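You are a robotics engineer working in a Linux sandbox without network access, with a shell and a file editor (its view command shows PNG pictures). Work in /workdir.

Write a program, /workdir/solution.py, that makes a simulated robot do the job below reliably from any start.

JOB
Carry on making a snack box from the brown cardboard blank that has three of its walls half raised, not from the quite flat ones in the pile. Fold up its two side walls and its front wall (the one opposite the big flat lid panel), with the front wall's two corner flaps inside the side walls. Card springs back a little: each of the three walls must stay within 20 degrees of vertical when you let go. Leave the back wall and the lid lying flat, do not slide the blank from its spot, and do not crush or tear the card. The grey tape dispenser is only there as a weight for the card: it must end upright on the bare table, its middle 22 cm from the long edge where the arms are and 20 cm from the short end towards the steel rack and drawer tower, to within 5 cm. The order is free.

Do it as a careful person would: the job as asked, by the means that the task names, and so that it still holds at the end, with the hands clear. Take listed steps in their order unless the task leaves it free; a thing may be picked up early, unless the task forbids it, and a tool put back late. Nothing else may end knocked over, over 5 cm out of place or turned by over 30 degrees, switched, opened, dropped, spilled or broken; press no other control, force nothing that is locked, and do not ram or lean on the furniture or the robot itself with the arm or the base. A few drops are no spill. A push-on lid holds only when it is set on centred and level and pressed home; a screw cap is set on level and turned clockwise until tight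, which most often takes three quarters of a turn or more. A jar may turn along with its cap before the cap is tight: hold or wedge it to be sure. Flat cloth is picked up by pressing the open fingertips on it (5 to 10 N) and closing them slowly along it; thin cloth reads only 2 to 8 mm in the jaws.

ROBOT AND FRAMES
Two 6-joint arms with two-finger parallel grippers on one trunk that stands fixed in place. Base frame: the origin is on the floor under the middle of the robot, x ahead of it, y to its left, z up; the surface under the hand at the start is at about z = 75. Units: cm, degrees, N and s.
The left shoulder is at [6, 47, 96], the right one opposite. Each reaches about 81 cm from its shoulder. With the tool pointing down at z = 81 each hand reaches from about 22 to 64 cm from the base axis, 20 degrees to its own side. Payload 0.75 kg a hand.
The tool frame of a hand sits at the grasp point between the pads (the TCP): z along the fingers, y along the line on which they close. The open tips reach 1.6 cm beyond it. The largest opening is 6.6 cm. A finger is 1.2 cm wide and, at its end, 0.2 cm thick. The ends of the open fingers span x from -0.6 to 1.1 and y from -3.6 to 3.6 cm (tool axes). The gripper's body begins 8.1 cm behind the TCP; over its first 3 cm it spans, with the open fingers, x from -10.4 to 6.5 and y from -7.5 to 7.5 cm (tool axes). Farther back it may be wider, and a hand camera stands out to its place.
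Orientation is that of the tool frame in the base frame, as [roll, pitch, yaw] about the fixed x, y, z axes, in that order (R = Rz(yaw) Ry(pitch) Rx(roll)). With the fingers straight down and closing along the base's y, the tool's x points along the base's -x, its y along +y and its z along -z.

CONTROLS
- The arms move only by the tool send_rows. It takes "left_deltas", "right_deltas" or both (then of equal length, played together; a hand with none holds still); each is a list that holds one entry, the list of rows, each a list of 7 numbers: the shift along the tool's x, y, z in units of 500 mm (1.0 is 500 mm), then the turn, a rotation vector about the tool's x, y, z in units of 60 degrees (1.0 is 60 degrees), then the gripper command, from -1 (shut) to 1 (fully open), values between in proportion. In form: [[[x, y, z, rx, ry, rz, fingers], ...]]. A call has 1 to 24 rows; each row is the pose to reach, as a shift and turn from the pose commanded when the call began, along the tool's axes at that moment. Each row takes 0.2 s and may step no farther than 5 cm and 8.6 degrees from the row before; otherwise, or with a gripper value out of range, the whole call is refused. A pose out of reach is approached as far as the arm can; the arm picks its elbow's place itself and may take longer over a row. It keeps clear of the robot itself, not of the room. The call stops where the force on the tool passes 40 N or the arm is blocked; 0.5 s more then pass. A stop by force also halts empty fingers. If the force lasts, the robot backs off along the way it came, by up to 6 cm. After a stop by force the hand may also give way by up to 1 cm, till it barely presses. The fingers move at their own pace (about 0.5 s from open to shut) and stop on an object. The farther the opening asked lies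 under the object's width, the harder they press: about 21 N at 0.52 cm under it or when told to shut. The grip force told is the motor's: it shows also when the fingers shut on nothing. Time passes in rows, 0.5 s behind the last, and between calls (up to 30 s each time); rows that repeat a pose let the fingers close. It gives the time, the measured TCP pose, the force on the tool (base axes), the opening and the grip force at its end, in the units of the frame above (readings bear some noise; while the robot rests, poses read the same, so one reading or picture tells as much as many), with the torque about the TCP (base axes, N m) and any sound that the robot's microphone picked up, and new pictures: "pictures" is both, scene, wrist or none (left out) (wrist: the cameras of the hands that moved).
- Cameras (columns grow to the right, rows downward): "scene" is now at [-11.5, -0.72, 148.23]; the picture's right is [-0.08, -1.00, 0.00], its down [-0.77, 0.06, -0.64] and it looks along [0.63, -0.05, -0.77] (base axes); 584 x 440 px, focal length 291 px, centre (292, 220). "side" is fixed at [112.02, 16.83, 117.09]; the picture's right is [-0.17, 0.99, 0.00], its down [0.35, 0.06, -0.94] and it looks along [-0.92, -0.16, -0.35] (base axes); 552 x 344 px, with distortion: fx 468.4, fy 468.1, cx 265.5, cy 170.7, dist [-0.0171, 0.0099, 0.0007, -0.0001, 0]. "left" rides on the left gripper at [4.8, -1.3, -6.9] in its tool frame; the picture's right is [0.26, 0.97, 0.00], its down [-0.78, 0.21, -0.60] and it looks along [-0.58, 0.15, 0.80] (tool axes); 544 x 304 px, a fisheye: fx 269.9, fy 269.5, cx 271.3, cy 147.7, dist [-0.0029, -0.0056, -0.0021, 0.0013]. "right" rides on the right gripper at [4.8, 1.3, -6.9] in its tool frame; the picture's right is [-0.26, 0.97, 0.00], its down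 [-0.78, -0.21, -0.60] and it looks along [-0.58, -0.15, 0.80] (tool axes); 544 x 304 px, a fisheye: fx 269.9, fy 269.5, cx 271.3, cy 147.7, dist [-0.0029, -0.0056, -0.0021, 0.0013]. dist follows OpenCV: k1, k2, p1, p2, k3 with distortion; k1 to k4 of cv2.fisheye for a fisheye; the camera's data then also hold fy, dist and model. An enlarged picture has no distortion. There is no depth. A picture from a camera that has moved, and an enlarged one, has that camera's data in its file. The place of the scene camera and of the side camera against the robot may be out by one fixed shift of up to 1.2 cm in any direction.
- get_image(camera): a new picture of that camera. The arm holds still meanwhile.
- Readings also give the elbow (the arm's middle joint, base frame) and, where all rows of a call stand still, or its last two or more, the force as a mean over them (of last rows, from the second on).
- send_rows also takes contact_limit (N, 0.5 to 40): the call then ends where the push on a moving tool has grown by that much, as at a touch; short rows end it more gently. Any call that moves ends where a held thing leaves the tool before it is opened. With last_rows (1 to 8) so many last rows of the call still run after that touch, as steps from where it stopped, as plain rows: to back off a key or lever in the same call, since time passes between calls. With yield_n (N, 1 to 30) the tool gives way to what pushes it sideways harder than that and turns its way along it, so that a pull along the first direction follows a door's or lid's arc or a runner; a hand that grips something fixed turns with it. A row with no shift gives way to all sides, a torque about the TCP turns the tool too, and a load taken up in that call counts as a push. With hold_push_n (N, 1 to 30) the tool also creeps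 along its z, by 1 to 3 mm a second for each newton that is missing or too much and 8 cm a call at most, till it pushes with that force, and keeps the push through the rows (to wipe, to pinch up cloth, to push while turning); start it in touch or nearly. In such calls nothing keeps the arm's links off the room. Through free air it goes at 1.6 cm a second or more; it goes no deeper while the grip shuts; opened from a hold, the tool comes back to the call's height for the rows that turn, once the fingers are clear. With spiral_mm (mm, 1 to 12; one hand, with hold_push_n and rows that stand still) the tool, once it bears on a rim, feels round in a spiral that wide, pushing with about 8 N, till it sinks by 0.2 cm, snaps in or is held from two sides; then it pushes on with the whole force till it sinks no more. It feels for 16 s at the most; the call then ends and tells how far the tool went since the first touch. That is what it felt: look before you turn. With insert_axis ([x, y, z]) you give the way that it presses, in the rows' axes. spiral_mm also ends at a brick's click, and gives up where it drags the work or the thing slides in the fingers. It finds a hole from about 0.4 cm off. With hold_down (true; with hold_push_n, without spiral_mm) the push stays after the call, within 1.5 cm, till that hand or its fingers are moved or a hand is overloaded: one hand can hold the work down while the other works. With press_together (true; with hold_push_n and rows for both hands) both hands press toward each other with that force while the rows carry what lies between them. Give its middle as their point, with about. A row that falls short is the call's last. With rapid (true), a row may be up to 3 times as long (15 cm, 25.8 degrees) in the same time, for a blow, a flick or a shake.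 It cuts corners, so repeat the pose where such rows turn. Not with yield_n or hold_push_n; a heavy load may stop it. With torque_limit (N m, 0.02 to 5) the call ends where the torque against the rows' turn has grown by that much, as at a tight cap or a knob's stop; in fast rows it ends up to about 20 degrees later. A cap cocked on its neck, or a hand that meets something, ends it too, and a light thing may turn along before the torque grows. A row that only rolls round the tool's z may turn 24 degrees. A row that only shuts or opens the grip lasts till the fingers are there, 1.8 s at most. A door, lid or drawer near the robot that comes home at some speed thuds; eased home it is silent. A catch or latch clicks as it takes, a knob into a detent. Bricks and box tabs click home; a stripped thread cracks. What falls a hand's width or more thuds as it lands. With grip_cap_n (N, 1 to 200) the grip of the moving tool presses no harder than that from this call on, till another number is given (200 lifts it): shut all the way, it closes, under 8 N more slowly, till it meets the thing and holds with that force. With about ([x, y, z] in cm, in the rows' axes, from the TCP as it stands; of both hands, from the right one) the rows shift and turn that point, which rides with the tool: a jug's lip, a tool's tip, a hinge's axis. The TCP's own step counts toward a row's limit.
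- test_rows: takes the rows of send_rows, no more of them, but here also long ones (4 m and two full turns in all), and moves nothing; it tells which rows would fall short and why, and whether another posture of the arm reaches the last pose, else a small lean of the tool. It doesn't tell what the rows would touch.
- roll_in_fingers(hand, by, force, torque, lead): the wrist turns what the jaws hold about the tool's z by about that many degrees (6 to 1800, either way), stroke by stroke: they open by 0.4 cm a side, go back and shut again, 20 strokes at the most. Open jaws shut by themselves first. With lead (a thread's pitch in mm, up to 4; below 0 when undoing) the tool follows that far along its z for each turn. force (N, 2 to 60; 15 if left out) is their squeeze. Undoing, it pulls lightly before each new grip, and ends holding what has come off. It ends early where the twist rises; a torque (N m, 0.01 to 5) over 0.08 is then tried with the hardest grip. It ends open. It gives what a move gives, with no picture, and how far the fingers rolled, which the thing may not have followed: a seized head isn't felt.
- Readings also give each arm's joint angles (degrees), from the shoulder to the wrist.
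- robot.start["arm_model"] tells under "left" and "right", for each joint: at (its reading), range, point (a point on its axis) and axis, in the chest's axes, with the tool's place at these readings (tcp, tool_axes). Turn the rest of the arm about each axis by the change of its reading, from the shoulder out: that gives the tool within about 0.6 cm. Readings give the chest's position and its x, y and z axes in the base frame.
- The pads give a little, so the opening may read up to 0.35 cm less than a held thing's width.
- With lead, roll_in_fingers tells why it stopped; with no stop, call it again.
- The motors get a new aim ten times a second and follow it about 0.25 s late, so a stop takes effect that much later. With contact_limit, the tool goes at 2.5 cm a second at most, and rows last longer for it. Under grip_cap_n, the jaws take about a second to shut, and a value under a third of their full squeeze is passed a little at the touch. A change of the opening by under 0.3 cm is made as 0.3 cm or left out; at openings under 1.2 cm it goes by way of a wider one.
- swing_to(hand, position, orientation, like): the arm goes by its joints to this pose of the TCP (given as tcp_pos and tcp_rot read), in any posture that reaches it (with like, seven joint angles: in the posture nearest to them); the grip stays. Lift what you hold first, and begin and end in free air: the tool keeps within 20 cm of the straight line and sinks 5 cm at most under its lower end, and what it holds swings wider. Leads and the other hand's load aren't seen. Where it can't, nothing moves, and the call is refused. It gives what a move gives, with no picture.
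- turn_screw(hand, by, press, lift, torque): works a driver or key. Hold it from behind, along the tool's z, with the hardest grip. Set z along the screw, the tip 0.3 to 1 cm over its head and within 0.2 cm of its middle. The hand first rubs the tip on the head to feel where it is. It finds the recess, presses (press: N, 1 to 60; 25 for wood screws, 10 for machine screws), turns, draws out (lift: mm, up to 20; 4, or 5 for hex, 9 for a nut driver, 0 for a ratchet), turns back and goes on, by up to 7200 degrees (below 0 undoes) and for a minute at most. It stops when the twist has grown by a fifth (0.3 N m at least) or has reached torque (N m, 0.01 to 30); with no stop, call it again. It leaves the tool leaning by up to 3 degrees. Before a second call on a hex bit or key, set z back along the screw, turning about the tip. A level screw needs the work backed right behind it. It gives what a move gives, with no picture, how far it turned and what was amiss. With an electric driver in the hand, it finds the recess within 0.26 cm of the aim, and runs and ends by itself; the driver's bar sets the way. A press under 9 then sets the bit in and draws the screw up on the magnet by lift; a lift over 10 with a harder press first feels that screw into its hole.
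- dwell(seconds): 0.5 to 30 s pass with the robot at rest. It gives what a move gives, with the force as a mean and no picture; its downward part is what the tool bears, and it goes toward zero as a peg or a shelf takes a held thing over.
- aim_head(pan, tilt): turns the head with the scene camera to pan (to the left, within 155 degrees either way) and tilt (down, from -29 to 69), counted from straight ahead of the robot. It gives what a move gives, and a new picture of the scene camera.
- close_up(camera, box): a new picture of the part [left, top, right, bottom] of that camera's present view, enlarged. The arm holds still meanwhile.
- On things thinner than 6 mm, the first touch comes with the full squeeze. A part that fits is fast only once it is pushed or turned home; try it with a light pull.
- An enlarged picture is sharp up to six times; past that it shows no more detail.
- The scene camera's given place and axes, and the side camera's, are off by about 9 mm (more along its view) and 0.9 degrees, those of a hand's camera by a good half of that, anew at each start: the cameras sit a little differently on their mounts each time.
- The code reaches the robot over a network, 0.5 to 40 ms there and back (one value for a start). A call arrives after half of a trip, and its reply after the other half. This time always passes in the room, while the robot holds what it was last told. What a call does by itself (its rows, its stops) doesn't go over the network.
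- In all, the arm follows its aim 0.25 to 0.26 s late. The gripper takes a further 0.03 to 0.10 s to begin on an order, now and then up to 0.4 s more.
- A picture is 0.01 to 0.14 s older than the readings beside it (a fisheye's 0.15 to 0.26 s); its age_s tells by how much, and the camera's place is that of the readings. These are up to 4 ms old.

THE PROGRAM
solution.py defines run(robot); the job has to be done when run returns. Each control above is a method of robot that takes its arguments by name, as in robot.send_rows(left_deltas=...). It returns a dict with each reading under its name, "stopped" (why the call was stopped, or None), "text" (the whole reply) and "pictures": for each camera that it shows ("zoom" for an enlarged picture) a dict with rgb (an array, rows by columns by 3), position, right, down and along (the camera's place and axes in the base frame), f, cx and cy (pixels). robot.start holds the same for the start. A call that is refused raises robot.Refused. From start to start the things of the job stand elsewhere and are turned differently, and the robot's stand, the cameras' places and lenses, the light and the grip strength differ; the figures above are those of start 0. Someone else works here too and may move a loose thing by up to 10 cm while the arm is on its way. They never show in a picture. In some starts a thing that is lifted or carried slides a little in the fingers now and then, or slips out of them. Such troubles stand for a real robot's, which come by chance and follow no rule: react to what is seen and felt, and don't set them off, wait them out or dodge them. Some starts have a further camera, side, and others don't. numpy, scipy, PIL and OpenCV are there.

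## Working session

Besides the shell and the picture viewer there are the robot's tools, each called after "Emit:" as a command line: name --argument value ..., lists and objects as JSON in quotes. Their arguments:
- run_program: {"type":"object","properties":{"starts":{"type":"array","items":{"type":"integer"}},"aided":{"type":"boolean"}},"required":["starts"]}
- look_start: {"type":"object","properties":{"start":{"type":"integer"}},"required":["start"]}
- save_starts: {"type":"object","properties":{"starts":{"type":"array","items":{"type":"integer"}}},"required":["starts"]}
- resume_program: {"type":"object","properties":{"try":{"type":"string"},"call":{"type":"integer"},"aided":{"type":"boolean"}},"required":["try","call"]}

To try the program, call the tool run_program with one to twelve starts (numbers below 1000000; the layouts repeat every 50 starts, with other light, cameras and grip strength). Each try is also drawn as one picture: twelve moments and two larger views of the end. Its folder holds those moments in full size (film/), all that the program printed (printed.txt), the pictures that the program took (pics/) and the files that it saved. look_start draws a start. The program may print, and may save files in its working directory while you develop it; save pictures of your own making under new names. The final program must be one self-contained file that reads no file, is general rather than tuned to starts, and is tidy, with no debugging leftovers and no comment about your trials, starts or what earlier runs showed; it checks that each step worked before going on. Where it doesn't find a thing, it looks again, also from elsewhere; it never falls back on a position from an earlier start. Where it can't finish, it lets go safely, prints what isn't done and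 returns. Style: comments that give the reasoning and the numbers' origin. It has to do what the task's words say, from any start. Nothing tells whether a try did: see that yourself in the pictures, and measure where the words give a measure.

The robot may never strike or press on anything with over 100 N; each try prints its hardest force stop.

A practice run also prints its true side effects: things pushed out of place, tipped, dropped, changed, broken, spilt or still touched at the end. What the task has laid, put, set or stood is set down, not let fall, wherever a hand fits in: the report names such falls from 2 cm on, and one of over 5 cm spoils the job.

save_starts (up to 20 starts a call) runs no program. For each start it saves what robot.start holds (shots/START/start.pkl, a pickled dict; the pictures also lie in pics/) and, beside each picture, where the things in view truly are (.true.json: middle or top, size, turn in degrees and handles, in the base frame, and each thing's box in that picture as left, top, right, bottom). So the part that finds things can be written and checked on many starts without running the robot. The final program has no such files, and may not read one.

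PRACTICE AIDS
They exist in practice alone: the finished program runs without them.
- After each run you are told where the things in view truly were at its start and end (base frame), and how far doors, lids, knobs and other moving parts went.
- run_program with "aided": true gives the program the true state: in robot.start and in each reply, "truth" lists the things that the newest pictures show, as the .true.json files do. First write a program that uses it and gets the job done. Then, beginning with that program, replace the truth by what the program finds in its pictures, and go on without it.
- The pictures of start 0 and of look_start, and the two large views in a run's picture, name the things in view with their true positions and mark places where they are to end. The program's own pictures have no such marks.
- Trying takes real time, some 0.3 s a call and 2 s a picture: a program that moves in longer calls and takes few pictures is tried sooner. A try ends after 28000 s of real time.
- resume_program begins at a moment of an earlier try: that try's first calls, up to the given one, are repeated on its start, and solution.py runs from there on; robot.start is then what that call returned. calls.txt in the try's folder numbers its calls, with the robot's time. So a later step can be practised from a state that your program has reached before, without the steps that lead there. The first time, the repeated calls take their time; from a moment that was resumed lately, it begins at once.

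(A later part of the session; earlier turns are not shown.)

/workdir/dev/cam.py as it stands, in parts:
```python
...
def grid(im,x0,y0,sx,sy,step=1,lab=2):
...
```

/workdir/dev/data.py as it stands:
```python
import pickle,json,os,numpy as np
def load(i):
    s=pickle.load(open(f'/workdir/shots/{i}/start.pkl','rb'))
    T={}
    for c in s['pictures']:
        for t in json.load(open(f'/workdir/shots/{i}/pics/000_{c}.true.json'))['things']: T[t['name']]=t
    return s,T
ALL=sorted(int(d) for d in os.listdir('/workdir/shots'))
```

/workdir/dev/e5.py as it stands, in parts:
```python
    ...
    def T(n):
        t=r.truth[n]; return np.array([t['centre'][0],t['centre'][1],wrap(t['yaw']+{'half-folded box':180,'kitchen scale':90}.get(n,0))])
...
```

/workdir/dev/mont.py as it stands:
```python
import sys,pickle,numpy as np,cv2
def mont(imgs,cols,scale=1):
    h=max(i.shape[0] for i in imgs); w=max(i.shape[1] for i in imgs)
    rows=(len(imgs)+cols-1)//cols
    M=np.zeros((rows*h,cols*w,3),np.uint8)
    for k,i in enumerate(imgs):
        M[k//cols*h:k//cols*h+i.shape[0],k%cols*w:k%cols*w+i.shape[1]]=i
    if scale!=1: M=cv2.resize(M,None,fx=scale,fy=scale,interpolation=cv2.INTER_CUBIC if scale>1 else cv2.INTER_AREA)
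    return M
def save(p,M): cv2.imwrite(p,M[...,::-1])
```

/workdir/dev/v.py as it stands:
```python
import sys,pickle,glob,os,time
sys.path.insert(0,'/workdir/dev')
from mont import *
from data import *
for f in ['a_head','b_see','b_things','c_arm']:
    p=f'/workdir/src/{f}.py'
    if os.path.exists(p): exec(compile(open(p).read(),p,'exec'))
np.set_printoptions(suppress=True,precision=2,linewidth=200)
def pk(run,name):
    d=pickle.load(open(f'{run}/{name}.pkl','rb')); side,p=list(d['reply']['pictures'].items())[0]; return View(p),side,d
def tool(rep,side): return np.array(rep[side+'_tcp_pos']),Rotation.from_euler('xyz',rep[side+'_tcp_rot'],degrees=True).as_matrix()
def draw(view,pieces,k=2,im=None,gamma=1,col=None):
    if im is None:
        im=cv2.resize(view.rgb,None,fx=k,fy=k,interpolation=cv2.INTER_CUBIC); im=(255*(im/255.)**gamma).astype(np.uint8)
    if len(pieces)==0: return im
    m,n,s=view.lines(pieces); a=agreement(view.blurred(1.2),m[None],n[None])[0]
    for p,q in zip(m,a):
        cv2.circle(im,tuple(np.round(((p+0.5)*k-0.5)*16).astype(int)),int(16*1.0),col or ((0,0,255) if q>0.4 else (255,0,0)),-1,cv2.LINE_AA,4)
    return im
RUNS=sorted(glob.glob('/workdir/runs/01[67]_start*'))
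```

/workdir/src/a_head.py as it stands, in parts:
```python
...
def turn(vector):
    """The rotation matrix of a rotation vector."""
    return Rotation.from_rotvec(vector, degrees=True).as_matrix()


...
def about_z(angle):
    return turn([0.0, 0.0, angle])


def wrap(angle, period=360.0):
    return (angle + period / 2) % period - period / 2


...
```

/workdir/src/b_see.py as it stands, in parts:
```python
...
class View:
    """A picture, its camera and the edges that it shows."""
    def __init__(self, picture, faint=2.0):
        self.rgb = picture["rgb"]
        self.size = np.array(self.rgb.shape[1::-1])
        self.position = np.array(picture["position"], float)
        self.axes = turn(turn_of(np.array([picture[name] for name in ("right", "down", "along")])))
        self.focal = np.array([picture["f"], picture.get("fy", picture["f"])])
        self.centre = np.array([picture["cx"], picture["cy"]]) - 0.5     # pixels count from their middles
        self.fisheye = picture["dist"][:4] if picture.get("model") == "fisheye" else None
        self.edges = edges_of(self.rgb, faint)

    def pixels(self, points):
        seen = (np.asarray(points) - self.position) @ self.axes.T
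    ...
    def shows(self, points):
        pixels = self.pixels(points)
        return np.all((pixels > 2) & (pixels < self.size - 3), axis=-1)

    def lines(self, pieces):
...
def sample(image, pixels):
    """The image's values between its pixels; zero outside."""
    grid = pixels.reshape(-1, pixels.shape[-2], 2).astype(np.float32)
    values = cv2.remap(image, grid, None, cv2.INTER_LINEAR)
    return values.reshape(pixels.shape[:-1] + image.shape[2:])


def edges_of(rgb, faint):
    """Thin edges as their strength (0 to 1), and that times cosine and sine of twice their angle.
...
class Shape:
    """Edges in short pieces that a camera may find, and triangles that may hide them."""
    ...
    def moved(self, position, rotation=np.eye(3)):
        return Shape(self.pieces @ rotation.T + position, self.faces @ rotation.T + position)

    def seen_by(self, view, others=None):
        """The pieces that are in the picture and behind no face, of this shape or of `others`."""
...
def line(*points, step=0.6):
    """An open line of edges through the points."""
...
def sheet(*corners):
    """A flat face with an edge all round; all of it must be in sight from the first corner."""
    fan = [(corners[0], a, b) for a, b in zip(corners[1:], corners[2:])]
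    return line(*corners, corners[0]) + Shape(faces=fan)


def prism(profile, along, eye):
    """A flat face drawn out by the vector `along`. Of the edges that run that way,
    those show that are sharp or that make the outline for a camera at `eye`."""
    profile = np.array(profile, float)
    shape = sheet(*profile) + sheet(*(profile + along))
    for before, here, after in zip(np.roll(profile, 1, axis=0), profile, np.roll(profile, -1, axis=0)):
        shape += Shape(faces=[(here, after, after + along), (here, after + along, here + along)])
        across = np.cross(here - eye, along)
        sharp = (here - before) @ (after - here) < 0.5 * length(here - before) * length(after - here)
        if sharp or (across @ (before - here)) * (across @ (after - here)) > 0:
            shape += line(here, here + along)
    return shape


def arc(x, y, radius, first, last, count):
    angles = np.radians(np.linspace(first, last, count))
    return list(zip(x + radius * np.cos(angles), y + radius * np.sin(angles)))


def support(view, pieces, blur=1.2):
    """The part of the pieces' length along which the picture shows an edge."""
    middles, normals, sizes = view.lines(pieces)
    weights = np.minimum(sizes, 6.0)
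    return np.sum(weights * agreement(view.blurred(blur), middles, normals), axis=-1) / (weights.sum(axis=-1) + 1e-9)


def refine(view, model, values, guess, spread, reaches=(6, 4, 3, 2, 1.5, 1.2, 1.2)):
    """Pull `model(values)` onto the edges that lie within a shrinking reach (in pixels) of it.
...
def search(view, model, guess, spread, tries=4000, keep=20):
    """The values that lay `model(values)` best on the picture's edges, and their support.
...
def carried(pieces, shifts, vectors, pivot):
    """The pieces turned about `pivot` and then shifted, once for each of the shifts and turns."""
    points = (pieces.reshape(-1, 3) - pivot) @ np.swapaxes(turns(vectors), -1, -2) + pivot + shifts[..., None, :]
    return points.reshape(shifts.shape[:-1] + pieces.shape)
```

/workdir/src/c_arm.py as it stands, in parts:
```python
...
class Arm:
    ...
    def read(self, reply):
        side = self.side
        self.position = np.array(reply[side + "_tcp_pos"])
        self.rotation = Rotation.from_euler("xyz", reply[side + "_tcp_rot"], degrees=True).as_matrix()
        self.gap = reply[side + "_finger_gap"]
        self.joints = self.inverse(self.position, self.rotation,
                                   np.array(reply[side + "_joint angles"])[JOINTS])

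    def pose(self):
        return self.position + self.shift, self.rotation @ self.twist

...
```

View /workdir/view/s.png

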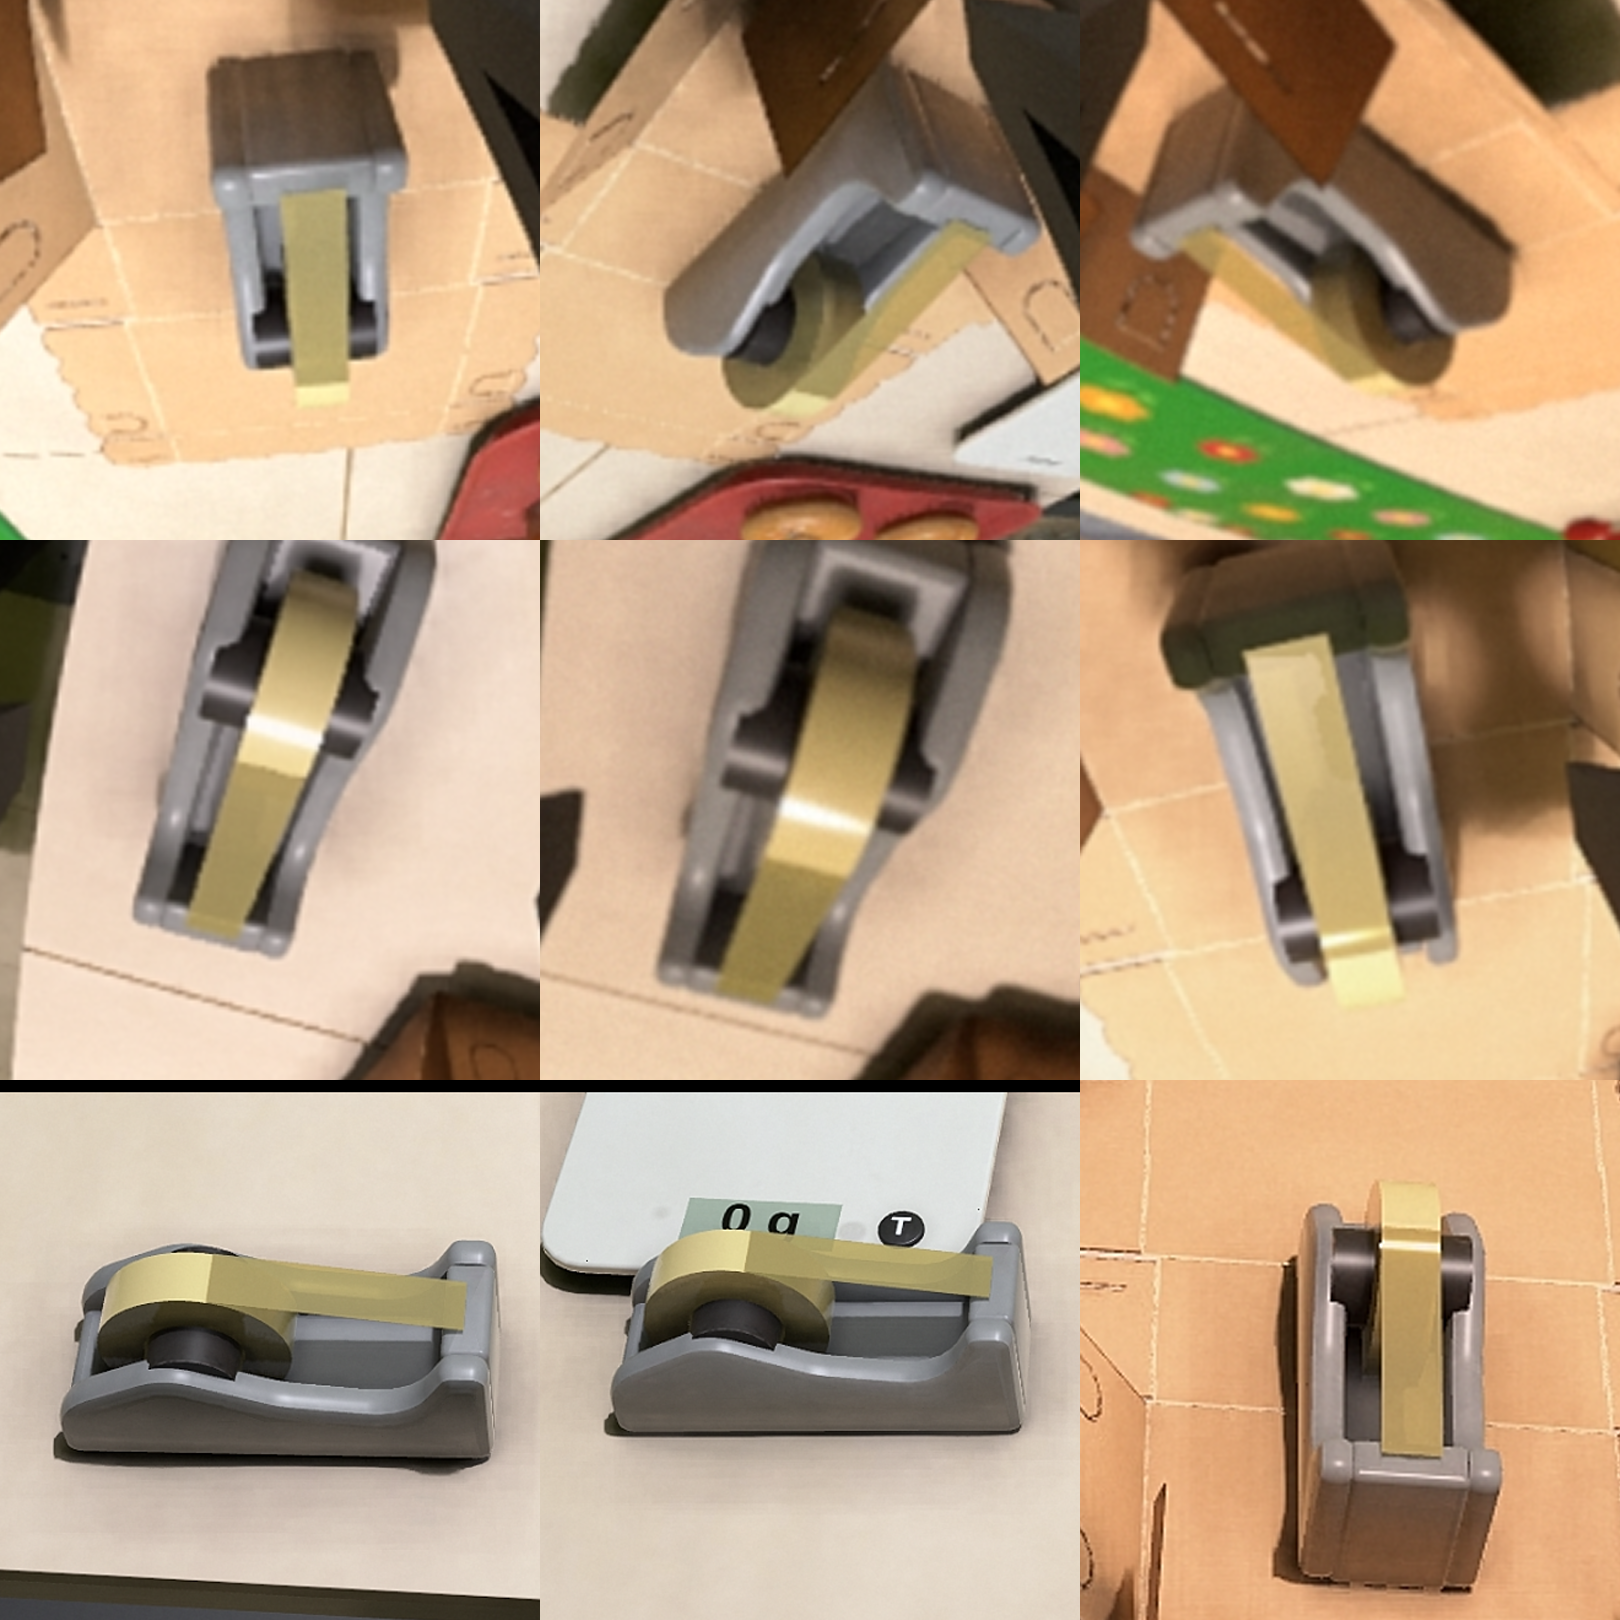

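```bash
cd /workdir; python3 - <<'E'
s=open('src/b_see.py').read()
a=s.index("def prism("); b=s.index("def arc(")
s=s[:a]+'''def prism(profile, along, eye, rounded=False):
    """A flat face, anticlockwise about the vector `along`, drawn out by that vector.

    Its edges are its outline for a camera at `eye`, and the rims of its ends unless they are rounded.
    """
    profile = np.array(profile, float)
    ahead = np.roll(profile, -1, axis=0)
    facing = np.sum(np.cross(ahead - profile, along) * (eye - profile), axis=1) > 0
    ends = (0.0, (eye - profile[0]) @ along < 0), (1.0, (eye - profile[0] - along) @ along > 0)
    shape = Shape(faces=np.r_[sheet(*profile).faces, sheet(*profile).faces + along])
    for index, (here, after) in enumerate(zip(profile, ahead)):
        shape += Shape(faces=[(here, after, after + along), (here, after + along, here + along)])
        if facing[index] != facing[index - 1]:
            shape += line(here, here + along)
        for part, end_facing in ends:
            if facing[index] != end_facing or (end_facing and not rounded):
                shape += line(here + part * along, after + part * along)
    return shape


'''+s[b:]
open('src/b_see.py','w').write(s)
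E
cat > src/b_things.py <<'E'


# ---------------------------------------------------------------- the things
# A thing's pose is [x, y, heading]. The sizes of the things were measured in pictures of them.

TABLE = 75.0
UP = np.array([0.0, 0.0, 1.0])


def direction(heading):
    return about_z(heading)[:, 0]


def place(pose, points):
    """Points of a thing's own frame, when it stands on the table at that pose."""
    return np.asarray(points, float) @ about_z(pose[2]).T + [pose[0], pose[1], TABLE]


def local(pose, points):
    return (np.asarray(points, float) - [pose[0], pose[1], TABLE]) @ about_z(pose[2])


def placed(pose, shape):
    return shape.moved(place(pose, np.zeros(3)), about_z(pose[2]))


DP = np.array([7.45, 2.3, 6.6, 3.3, 4.2, 4.9, 3.1, 5.1, 2.0, 4.9, -0.5, 3.7, -4.0, 3.2, -5.3, 3.7, -6.1, 5.4, -7.3, 5.4, -7.45,
               2.85, 2.05, 2.4, 4.0, 3.2, 0.95, 1.5, 2.4, -6.7, 5.55, 0.1])


def dispenser_shape(eye, P=DP):
    """The dispenser about the middle of its foot; x runs from the cutter's tower to the roll."""
    def across(profile, left, right, rounded=False):
        return prism([(x, left, z) for x, z in profile], np.array([0.0, right - left, 0.0]), eye, rounded)

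    outer, inner, cx, cz, r, w, hub, hw, tx, tz, foot = P[21:]
    top = list(P[:20].reshape(-1, 2))
    cheek = [(0.0, foot), (P[0], foot), *top, (P[20], foot)]
    shape = across(cheek, outer, inner, True) + across(cheek, -inner, -outer, True)
    shape += across([(P[20] + 0.05, foot), (P[16], foot), (P[16], P[17] - 0.05), (P[18] + 0.05, P[19] - 0.05)], inner, -inner, True)
    shape += across([(P[16], foot), (P[0] - 0.1, foot), (P[0] - 0.1, 1.9), (P[16], 1.9)], inner, -inner, True)
    shape += across(arc(cx, cz, r, 0, 350, 36), w, -w) + across(arc(cx, cz, hub, 0, 340, 18), hw, -hw, True)
    (x, z), = arc(cx, cz, r, 100, 100, 1)
    return shape + sheet((x, w, z), (x, -w, z), (tx, -w, tz), (tx, w, tz))


SP = np.array([11.0, 8.5, 2.0, 1.8, 0.1, 1.2, -8.6, -5.5, 1.15, -9.9, -7.2, -2.6, 3.4])


def scale_shape(eye, P=SP):
    """The kitchen scale about the middle of its foot; its display and button are at the -x end."""
    a, b, r, h, foot, rim, bx, by, br, x0, x1, y0, y1 = P
    corners = [(a - r, b - r, 0), (r - a, b - r, 90), (r - a, r - b, 180), (a - r, r - b, 270)]
    outline = [(x, y, foot) for cx, cy, first in corners for x, y in arc(cx, cy, r, first, first + 90, 5)]
    shape = prism(outline, (h - foot) * UP, eye)
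    shape += line(*[(x, y, h + 0.15) for x, y in arc(bx, by, br, 0, 360, 17)])
    return shape + line((x0, y0, h), (x1, y0, h), (x1, y1, h), (x0, y1, h), (x0, y0, h))


BP = np.array([6.0, 8.0, 7.0, 7.8, 6.6, 6.0, 13.0, 25.4, 29.7, 7.8, 8.2, 12.5, 12.5, 13.5, 6.3, 9.3, 12.8, 5.0, 0.2, 6.8, 3.5, 1.1, 2.8, 4.6, 0.05])
HALF_RAISED = 55.0
WALLS = {"front": 180.0, "right": -90.0, "left": 90.0}      # the ways in which they lean out


def wall_shape(name, angle, P=BP):
    """A wall of the blank, raised by `angle` from the table."""
    a, b, high, half, side_high, side_half = P[:6]
    flap, flap0, flap1, ux, ur, u0, u1, card = P[17:]
    if name == "front":
        shape = sheet((0, -half, 0), (high, -half, 0), (high, half, 0), (0, half, 0))
        for y in (-half, half):
            shape += sheet((flap0, y, 0), (flap0, y, flap), (flap1, y, flap), (flap1, y, 0))
    else:
        shape = sheet((0, -side_half, 0), (side_high, -side_half, 0), (side_high, side_half, 0), (0, side_half, 0))
        for y in (-ux, ux):
            shape += line((u1, y - ur, 0), *[(x, y, 0) for x, y in arc(u0, y, ur, 270, 90, 7)], (u1, y + ur, 0))
    out = direction(WALLS[name])
    return shape.moved((a if name == "front" else b) * out + card * UP, about_z(WALLS[name]) @ turn([0, -angle, 0]))


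def flat_shape(P=BP):
    """The creases and the outline of what lies flat, about the middle of the base; x runs to the lid."""
    a = P[0]
    back, lid, end, back_half, lid_half, skirt, flap, tab, flap0, tab1, flap1 = P[6:17]
    shape = line((a, -back_half, 0), (a, back_half, 0)) + line((back, -lid_half, 0), (back, lid_half, 0))
    shape += line((lid, -lid_half, 0), (lid, lid_half, 0)) + line((end, -skirt + 1, 0), (end, skirt - 1, 0))
    for s in (1, -1):
        shape += line((a, s * back_half, 0), (back, s * back_half, 0)) + line((back, s * lid_half, 0), (end, s * lid_half, 0))
        shape += line((flap0, s * 9, 0), (flap0, s * tab, 0), (tab1, s * tab, 0), (tab1, s * flap, 0), (flap1, s * flap, 0), (flap1, s * 9, 0))
        shape += line((back + 1, s * skirt, 0), (end - 1, s * skirt, 0))
    return shape.moved(P[-1] * UP)


def blank_shape(angles, P=BP):
    return sum((wall_shape(name, angle, P) for name, angle in angles.items()), flat_shape(P))
E
cat >> dev/v.py <<'E'
def tp(T,n):
    t=T[n]; return np.array([t['centre'][0],t['centre'][1],wrap(t['yaw']+{'half-folded box':180,'kitchen scale':90}.get(n,0))])
def angles(T): return {n:T[n+' wall']['now'] for n in('front','right','left')}
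def world(T,eye,D=None,S=None,B=None):
    b,d,s=tp(T,'half-folded box'),tp(T,'tape dispenser'),tp(T,'kitchen scale')
    dz=T['tape dispenser']['foot_top_z'][0]-75
    return [placed(b,blank_shape(angles(T),BP if B is None else B)),placed(d,dispenser_shape(local(d,eye)-dz*UP,DP if D is None else D)).moved(dz*UP),placed(s,scale_shape(local(s,eye),SP if S is None else S))]
def total(w): return sum(w[1:],w[0])
E
cat > /tmp/a.py <<'E'
exec(open('/workdir/dev/v.py').read())
ims=[]
for run,name in [('017_start12','blank0'),('017_start12','blank3'),('017_start41','table3'),('017_start12','disp1')]:
    v,side,d=pk('runs/'+run,name); t=time.time(); W=total(world(d['truth'],v.position)); pc=W.pieces[W.seen_by(v)]; t1=time.time()
    piv=pc.mean((0,1))
    model=lambda x: carried(pc,x[...,:3],x[...,3:],piv)
    x,s=search(v,model,np.zeros(6),[1.5,1.5,1,.6,.6,.6]); print(name,len(pc),len(W.faces),x,s,t1-t,time.time()-t1)
    ims.append(draw(v,model(x),1.5))
save('view/s.png',mont(ims,2))
E
python3 /tmp/a.py
```

```text
blank0 930 416 [-1.21 -0.61  1.16  0.02  0.29 -0.39] 0.5144133669550615 0.0596919059753418 1.8255200386047363
blank3 757 416 [-1.24 -0.61  1.15  0.02  0.17 -0.59] 0.5802449063264764 0.05266261100769043 1.1235826015472412
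table3 743 416 [ 0.84 -1.34  0.15  0.61 -0.18 -1.27] 0.5696756416982987 0.05678248405456543 1.4659829139709473
disp1 239 416 [-0.36 -0.28  0.21 -0.33  0.46 -0.42] 0.493622038414859 0.051518917083740234 0.4539217948913574
```

View /workdir/view/s.png

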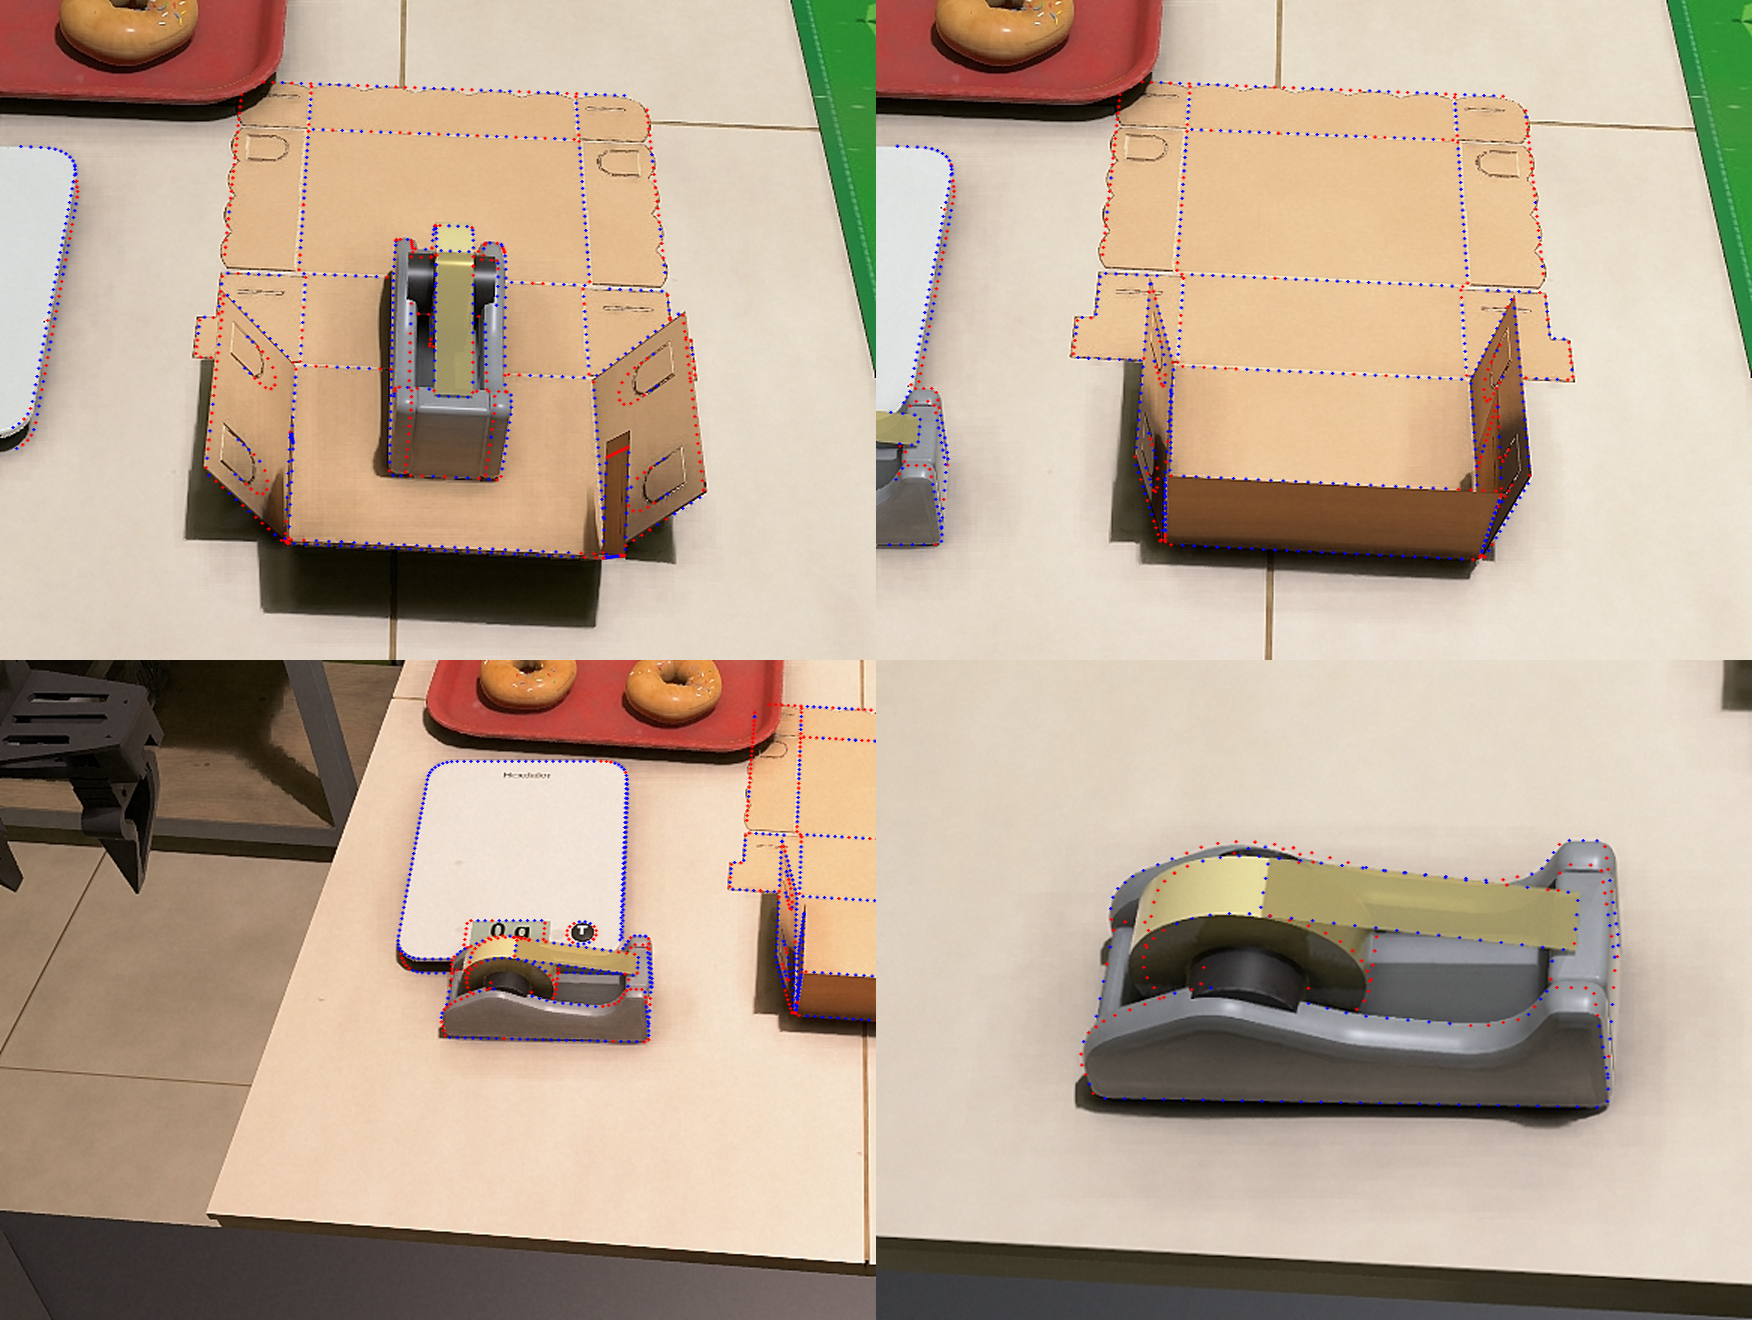

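```bash
cd /workdir; python3 - <<'E'
s=open('src/b_see.py').read()
s=s.replace('''        self.edges = edges_of(self.rgb, faint)
''','''        self.edges = edges_of(self.rgb, faint)
        self.clear = np.pad(np.ones(self.size[::-1] - 6, np.float32), 3)
''')
s=s.replace('''        pixels = self.pixels(points)
        return np.all((pixels > 2) & (pixels < self.size - 3), axis=-1)
''','''        return sample(self.clear, self.pixels(points)) > 0.5

    def blank_out(self, outline):
        """Take no more notice of what lies in this polygon of pixels or just beside it."""
        outline = [np.round(outline).astype(np.int32)]
        cv2.fillPoly(self.clear, outline, 0.0)
        cv2.polylines(self.clear, outline, True, 0.0, 7)
        self.edges *= self.clear[..., None]

    def correct(self, shift, vector, pivot):
        """Move the camera so that things appear where `carried` had to bring them to fit."""
        self.position = (self.position - pivot - shift) @ turn(vector) + pivot
        self.axes = self.axes @ turn(vector)
''')
open('src/b_see.py','w').write(s)
E
cat >> dev/v.py <<'E'
FINGER=np.array([(1.48,4.88,-1.6),(0.8,3.37,1.8),(-0.2,3.33,1.7),(-1.89,3.78,-3.2)])
_m={}
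def hand_view(run,name):
    d=pickle.load(open(f'{run}/{name}.pkl','rb')); side,pic=list(d['reply']['pictures'].items())[0]; p,R=tool(d['reply'] if side+'_tcp_pos' in d['reply'] else d['last'],side)
    if (run,side) not in _m:
        best=None
        for n in (('look_front','look_right','pick1_top') if side=='right' else ('look_left','pick2_top','pick2_far')):
            if not os.path.exists(f'{run}/{n}.pkl'): continue
            e=pickle.load(open(f'{run}/{n}.pkl','rb')); v=View(e['reply']['pictures'][side],12); q,Q=tool(e['last'],side)
            pc=(line(*FINGER,step=.3)+line(*FINGER*[1,-1,1],step=.3)).moved(q,Q).pieces
            x,s=search(v,lambda x:carried(pc,x[...,:3]@Q.T,x[...,3:]@Q.T,v.position),np.zeros(6),[.45,.35,.5,.3,.3,.3],2000,10)
            if os.environ.get('MOUNT'): print(run[-7:],n,x,s)
            if best is None or s>best[1]: best=x,s
        _m[run,side]=best[0]
    m=_m[run,side]; v=View(pic); v.correct(R@m[:3],R@m[3:],v.position)
    for sg in(1,-1):
        C,A,B,D=FINGER*[1,sg,1]; px=v.pixels(line(A+1.35*(C-A),A,B,B+1.7*(D-B)).moved(p,R).pieces[:,0]); edge=v.size[0]*(px[0,0]>v.centre[0])
        v.blank_out(np.r_[px,[[px[-1,0],v.size[1]],[edge,v.size[1]],[edge,px[0,1]]]])
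    return v,side,d,p,R
def hand_fit(v,p,mk,spread=(1,1,1,3,3,3)):
    W=mk(v.position); pc=W.pieces[W.seen_by(v)]; p0=v.position.copy(); a0=v.axes.copy()
    x,s=search(v,lambda x:carried(pc,x[...,:3],x[...,3:],p),np.zeros(6),spread)
    v.correct(x[:3],x[3:],p); W=mk(v.position); pc=W.pieces[W.seen_by(v)]; v.position,v.axes=p0,a0
    model=lambda x:carried(pc,x[...,:3],x[...,3:],p)
    x=refine(v,model,x[None],np.zeros(6),np.array(spread,float),(3,2,1.5,1.2))[0]
    return x,support(v,model(x[None]))[0],model(x)
E
cat > /tmp/a.py <<'E'
exec(open('/workdir/dev/v.py').read())
ims=[]
for run in RUNS[2:6]:
  for name in ['look_front','look_right','look_left','look_scale','pick1_top','pick1_far','pick1_near','pick1_at','pick2_top','pick2_far','pick2_near','pick2_at']:
    if not os.path.exists(f'{run}/{name}.pkl'): continue
    v,side,d,p,R=hand_view(run,name)
    x,s,pc=hand_fit(v,p,lambda eye: total(world(d['truth'],eye))); print(run[-7:],name.ljust(11),-x,'%.2f'%s,len(pc))
    if run==RUNS[4]: ims.append(draw(v,pc,1.1))
save('view/s.png',mont(ims,3))
E
time python3 /tmp/a.py
```

```text
start12 look_front  [ 0.22 -0.54 -0.02 -0.89  1.8  -2.8 ] 0.48 671
start12 look_right  [-0.04 -0.14 -0.17 -0.74  2.11 -2.81] 0.46 586
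start12 look_left   [-0.09 -0.36  0.25 -2.17  0.34  2.99] 0.51 661
start12 pick1_top   [ 0.1  -0.61 -0.34 -0.22  1.28 -2.93] 0.48 610
start12 pick1_far   [ 0.76 -0.75 -0.13  1.45 -0.33 -3.47] 0.43 331
start12 pick1_near  [ 0.67 -0.75 -0.07  1.38 -0.37 -3.12] 0.39 277
start12 pick1_at    [ 0.67 -0.67  0.1   0.34 -0.72 -3.4 ] 0.40 186
start12 pick2_top   [-0.13 -0.47  0.44 -2.17  0.29  3.16] 0.53 706
start12 pick2_far   [ 0.17 -0.34  0.48 -2.    0.4   3.65] 0.51 626
start12 pick2_near  [ 0.2  -0.26  0.41 -1.78  0.3   3.84] 0.46 439
start12 pick2_at    [ 0.24 -0.45  0.49 -0.56  0.28  4.21] 0.42 403
start13 look_front  [-0.31  0.51  0.04  1.61 -0.54  2.19] 0.49 643
start13 look_right  [-0.14  0.46  0.05  1.33 -2.29  1.51] 0.49 629
start13 look_left   [ 0.04  0.01  0.11 -2.75  1.96  4.48] 0.44 632
start13 pick1_top   [-0.32  0.37 -0.16  1.35 -0.98  2.54] 0.47 674
start13 pick1_far   [-0.64  0.29 -0.53 -0.44  0.65  2.26] 0.43 447
start13 pick1_near  [-0.51 -0.06 -0.45 -0.05  0.45  3.53] 0.46 347
start13 pick1_at    [-0.72  0.32 -0.29 -0.57  1.    2.05] 0.41 211
start13 pick2_top   [-0.12 -0.24  0.56 -2.59  1.98  4.5 ] 0.46 677
start13 pick2_far   [ 0.18 -0.33  0.57 -2.53  1.57  5.08] 0.43 571
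start13 pick2_near  [ 0.19 -0.27  0.54 -1.28  0.96  5.57] 0.43 386
start13 pick2_at    [ 0.26 -0.3   0.53 -0.46  0.57  5.92] 0.44 352
start16 look_front  [ 0.03 -0.3  -0.11  1.4   1.23 -3.04] 0.47 749
start16 look_right  [-0.01  0.02 -0.12  1.37  0.79 -3.39] 0.47 580
start16 look_left   [-0.13 -0.54 -0.23  2.95 -3.51 -3.69] 0.49 570
start16 look_scale  [ 0.11 -0.37  0.42  2.57 -1.86 -4.63] 0.43 482
start16 pick1_top   [-0.06 -0.3  -0.25  1.83  0.68 -2.58] 0.47 641
start16 pick1_far   [ 0.11 -0.57 -0.45  2.38  0.67 -2.77] 0.46 458
start16 pick1_near  [ 0.19 -0.53 -0.37  2.3   0.47 -2.62] 0.48 306
start16 pick1_at    [ 0.19 -0.54 -0.25  2.16  0.88 -2.69] 0.48 269
start16 pick2_top   [ 0.27 -0.04 -0.06  2.66 -2.41 -4.48] 0.52 661
start16 pick2_far   [ 0.01 -0.14 -0.17  2.62 -2.64 -4.91] 0.50 596
start16 pick2_near  [-0.15 -0.17 -0.11  2.3  -2.86 -4.88] 0.42 425
start16 pick2_at    [-0.13 -0.26 -0.05  1.88 -2.25 -4.97] 0.42 369
_start2 look_front  [ 0.29  0.52 -0.11 -2.61 -4.18  1.63] 0.43 737
_start2 look_right  [-0.    0.55 -0.32 -3.96 -2.84  1.86] 0.46 568
_start2 look_left   [ 0.01 -0.03 -0.23  1.13 -0.55  3.14] 0.49 588
_start2 look_scale  [ 0.15  0.18  0.21  0.44 -0.8   2.62] 0.49 459
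_start2 pick1_top   [ 0.17  0.47 -0.24 -3.52 -4.55  0.14] 0.41 606
_start2 pick1_far   [-0.07  1.32  0.24 -1.75 -4.26  2.36] 0.40 450
_start2 pick1_near  [-0.1   1.34  0.32 -1.91 -4.04  2.41] 0.41 348
_start2 pick1_at    [-0.11  1.46  0.43 -1.84 -3.59  2.65] 0.40 280
_start2 pick2_top   [0.3  0.38 0.14 1.2  0.42 2.55] 0.47 722
_start2 pick2_far   [ 0.03  0.14 -0.03  1.1   0.82  2.25] 0.47 619
_start2 pick2_near  [-0.05  0.08 -0.02  0.95  0.85  2.32] 0.43 438
_start2 pick2_at    [-0.12  0.08 -0.08  0.94  0.71  2.18] 0.41 441
real	0m58.772s
user	1m7.343s
sys	0m0.785s
```

View /workdir/view/s.png

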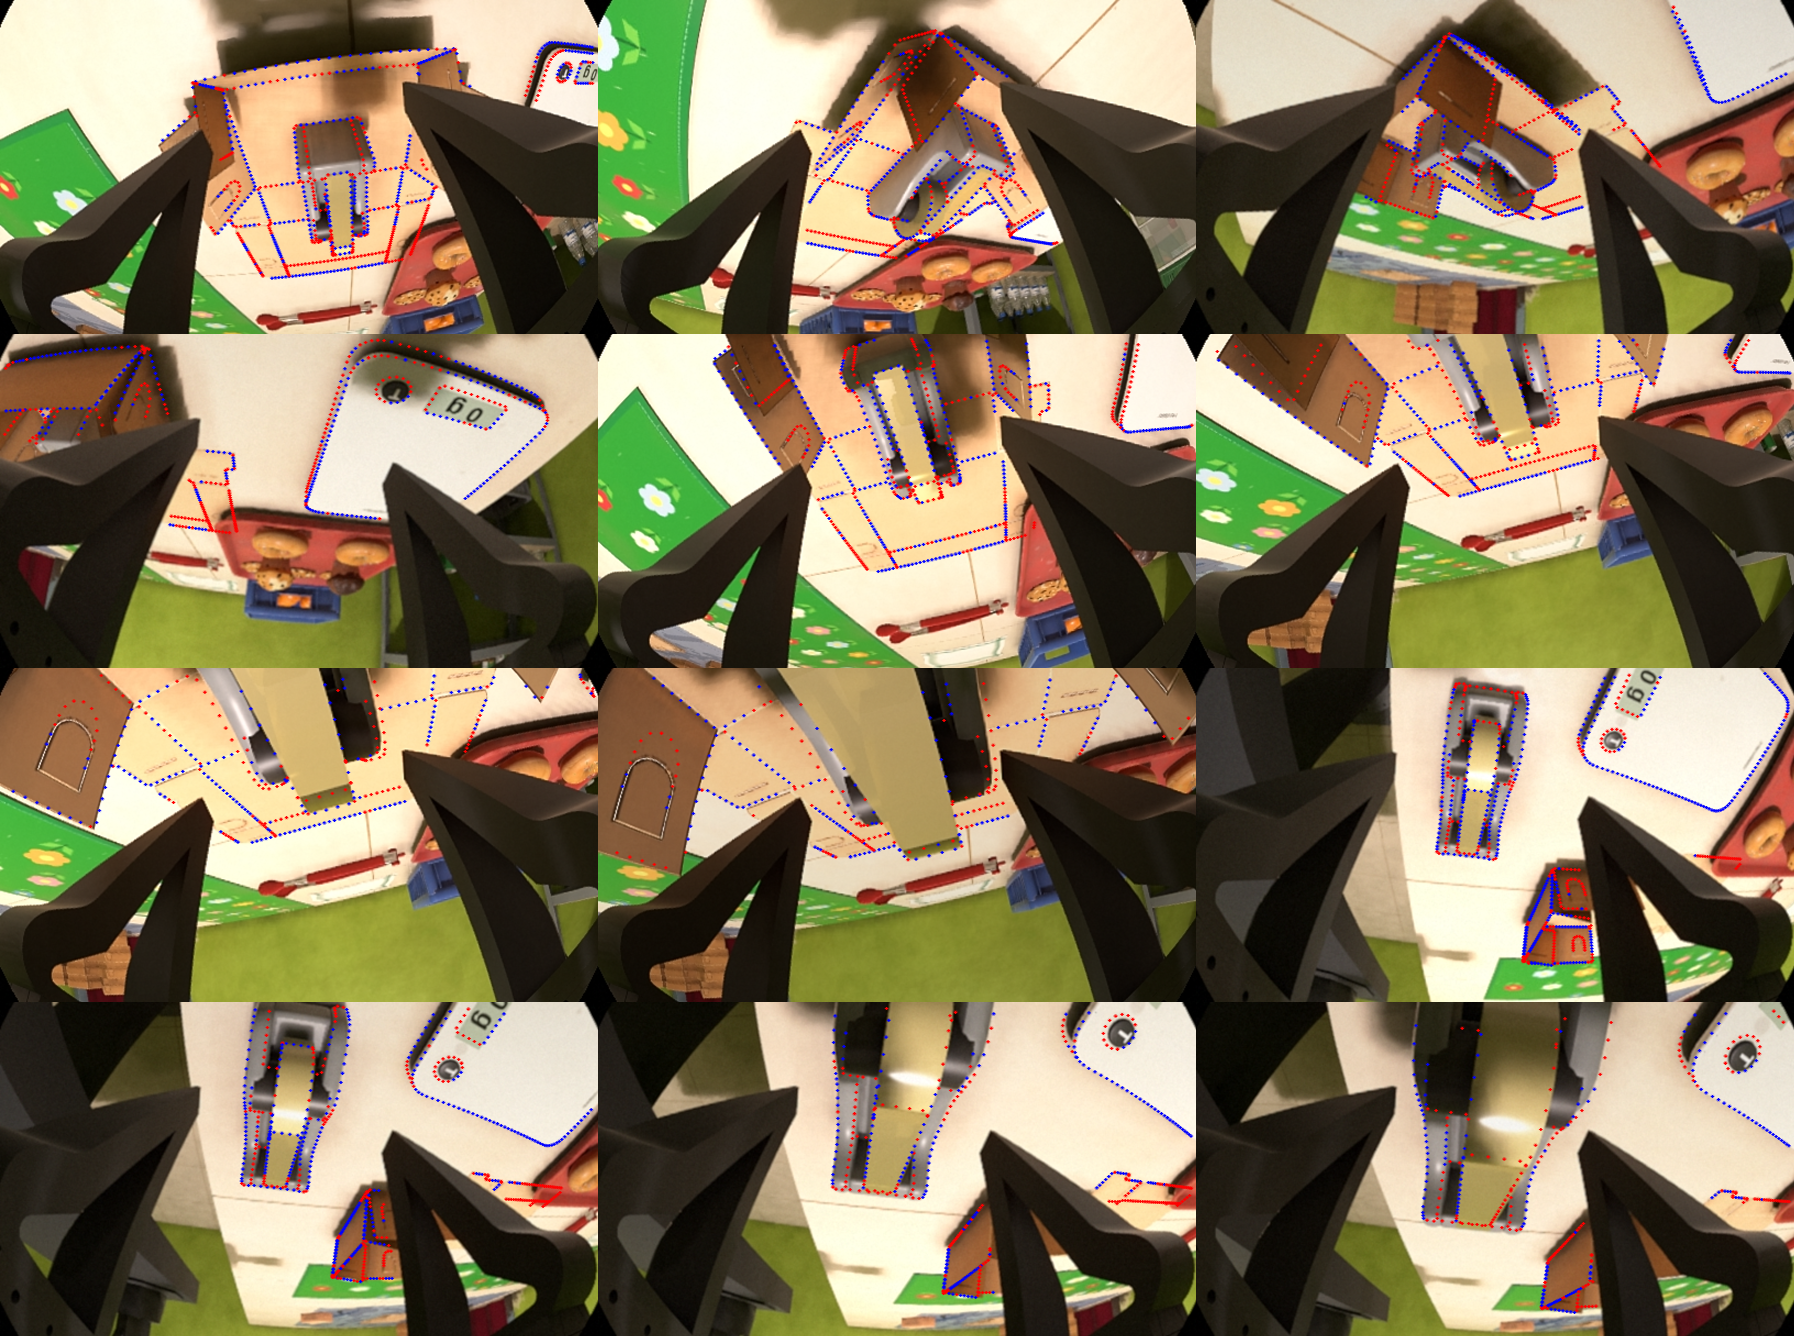

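```bash
cd /workdir; cat > /tmp/a.py <<'E'
exec(open('/workdir/dev/v.py').read())
from cam import grid
def ortho(v,o,a,b,w,h):
    U,V=np.meshgrid(np.arange(w),np.arange(h)); P=np.array(o)+U[...,None]*np.array(a)+V[...,None]*np.array(b)
    return sample(v.rgb,v.pixels(P))
def scene(run,name):
    v,side,d=pk(run,name); W=total(world(d['truth'],v.position)); pc=W.pieces[W.seen_by(v)]; piv=pc.mean((0,1))
    x,s=search(v,lambda x: carried(pc,x[...,:3],x[...,3:],piv),np.zeros(6),[1.5,1.5,1,.6,.6,.6]); v.correct(x[:3],x[3:],piv); return v,d['truth']
k=1/28; acc=[]
for run in ['017_start12','017_start41','017_start30','017_start4']:
    v,T=scene('runs/'+run,'blank3'); B=tp(T,'half-folded box'); Q=about_z(B[2])
    acc.append(ortho(v,place(B,[31,15,.05]),-k*Q[:,1],-k*Q[:,0],840,740))
a=grid(np.mean(acc,0).astype(np.uint8),15,31,-k,-k)
v,side,d,p,R=hand_view('runs/017_start12','pick1_far'); x,s,pc=hand_fit(v,p,lambda eye: total(world(d['truth'],eye))); 
v,T=scene('runs/017_start12','blank0'); B=tp(T,'half-folded box'); up=np.array([0,-np.cos(np.radians(55)),np.sin(np.radians(55))]); k=1/40
b=grid(ortho(v,place(B,[-7,-8,.05])+8*up,[k,0,0],-k*up,560,340),-7,8,k,-k)
v,side,d,p,R=hand_view('runs/017_start12','look_right'); x,s,pc=hand_fit(v,p,lambda eye: total(world(d['truth'],eye))); v.correct(x[:3],x[3:],p)
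f=np.radians(angles(d['truth'])['front']); up=np.array([-np.cos(f),0,np.sin(f)]); inn=np.array([np.sin(f),0,np.cos(f)])
c=grid(ortho(v,place(B,[-6,-7.8,.05])+8*up-inn,k*inn,-k*up,320,360),-1,8,k,-k)
v,T=scene('runs/017_start12','table0'); S=tp(T,'kitchen scale'); k=1/20
e=grid(ortho(v,place(S,[12.5,10,1.8]),[0,-k,0],[-k,0,0],400,560),10,12.5,-k,-k)
M=np.zeros((740,1800,3),np.uint8); M[:,:840]=a; M[:340,840:1400]=b; M[340:700,840:1160]=c; M[:560,1400:]=e
save('view/s.png',M)
E
python3 /tmp/a.py
```

```text
(no output)
```

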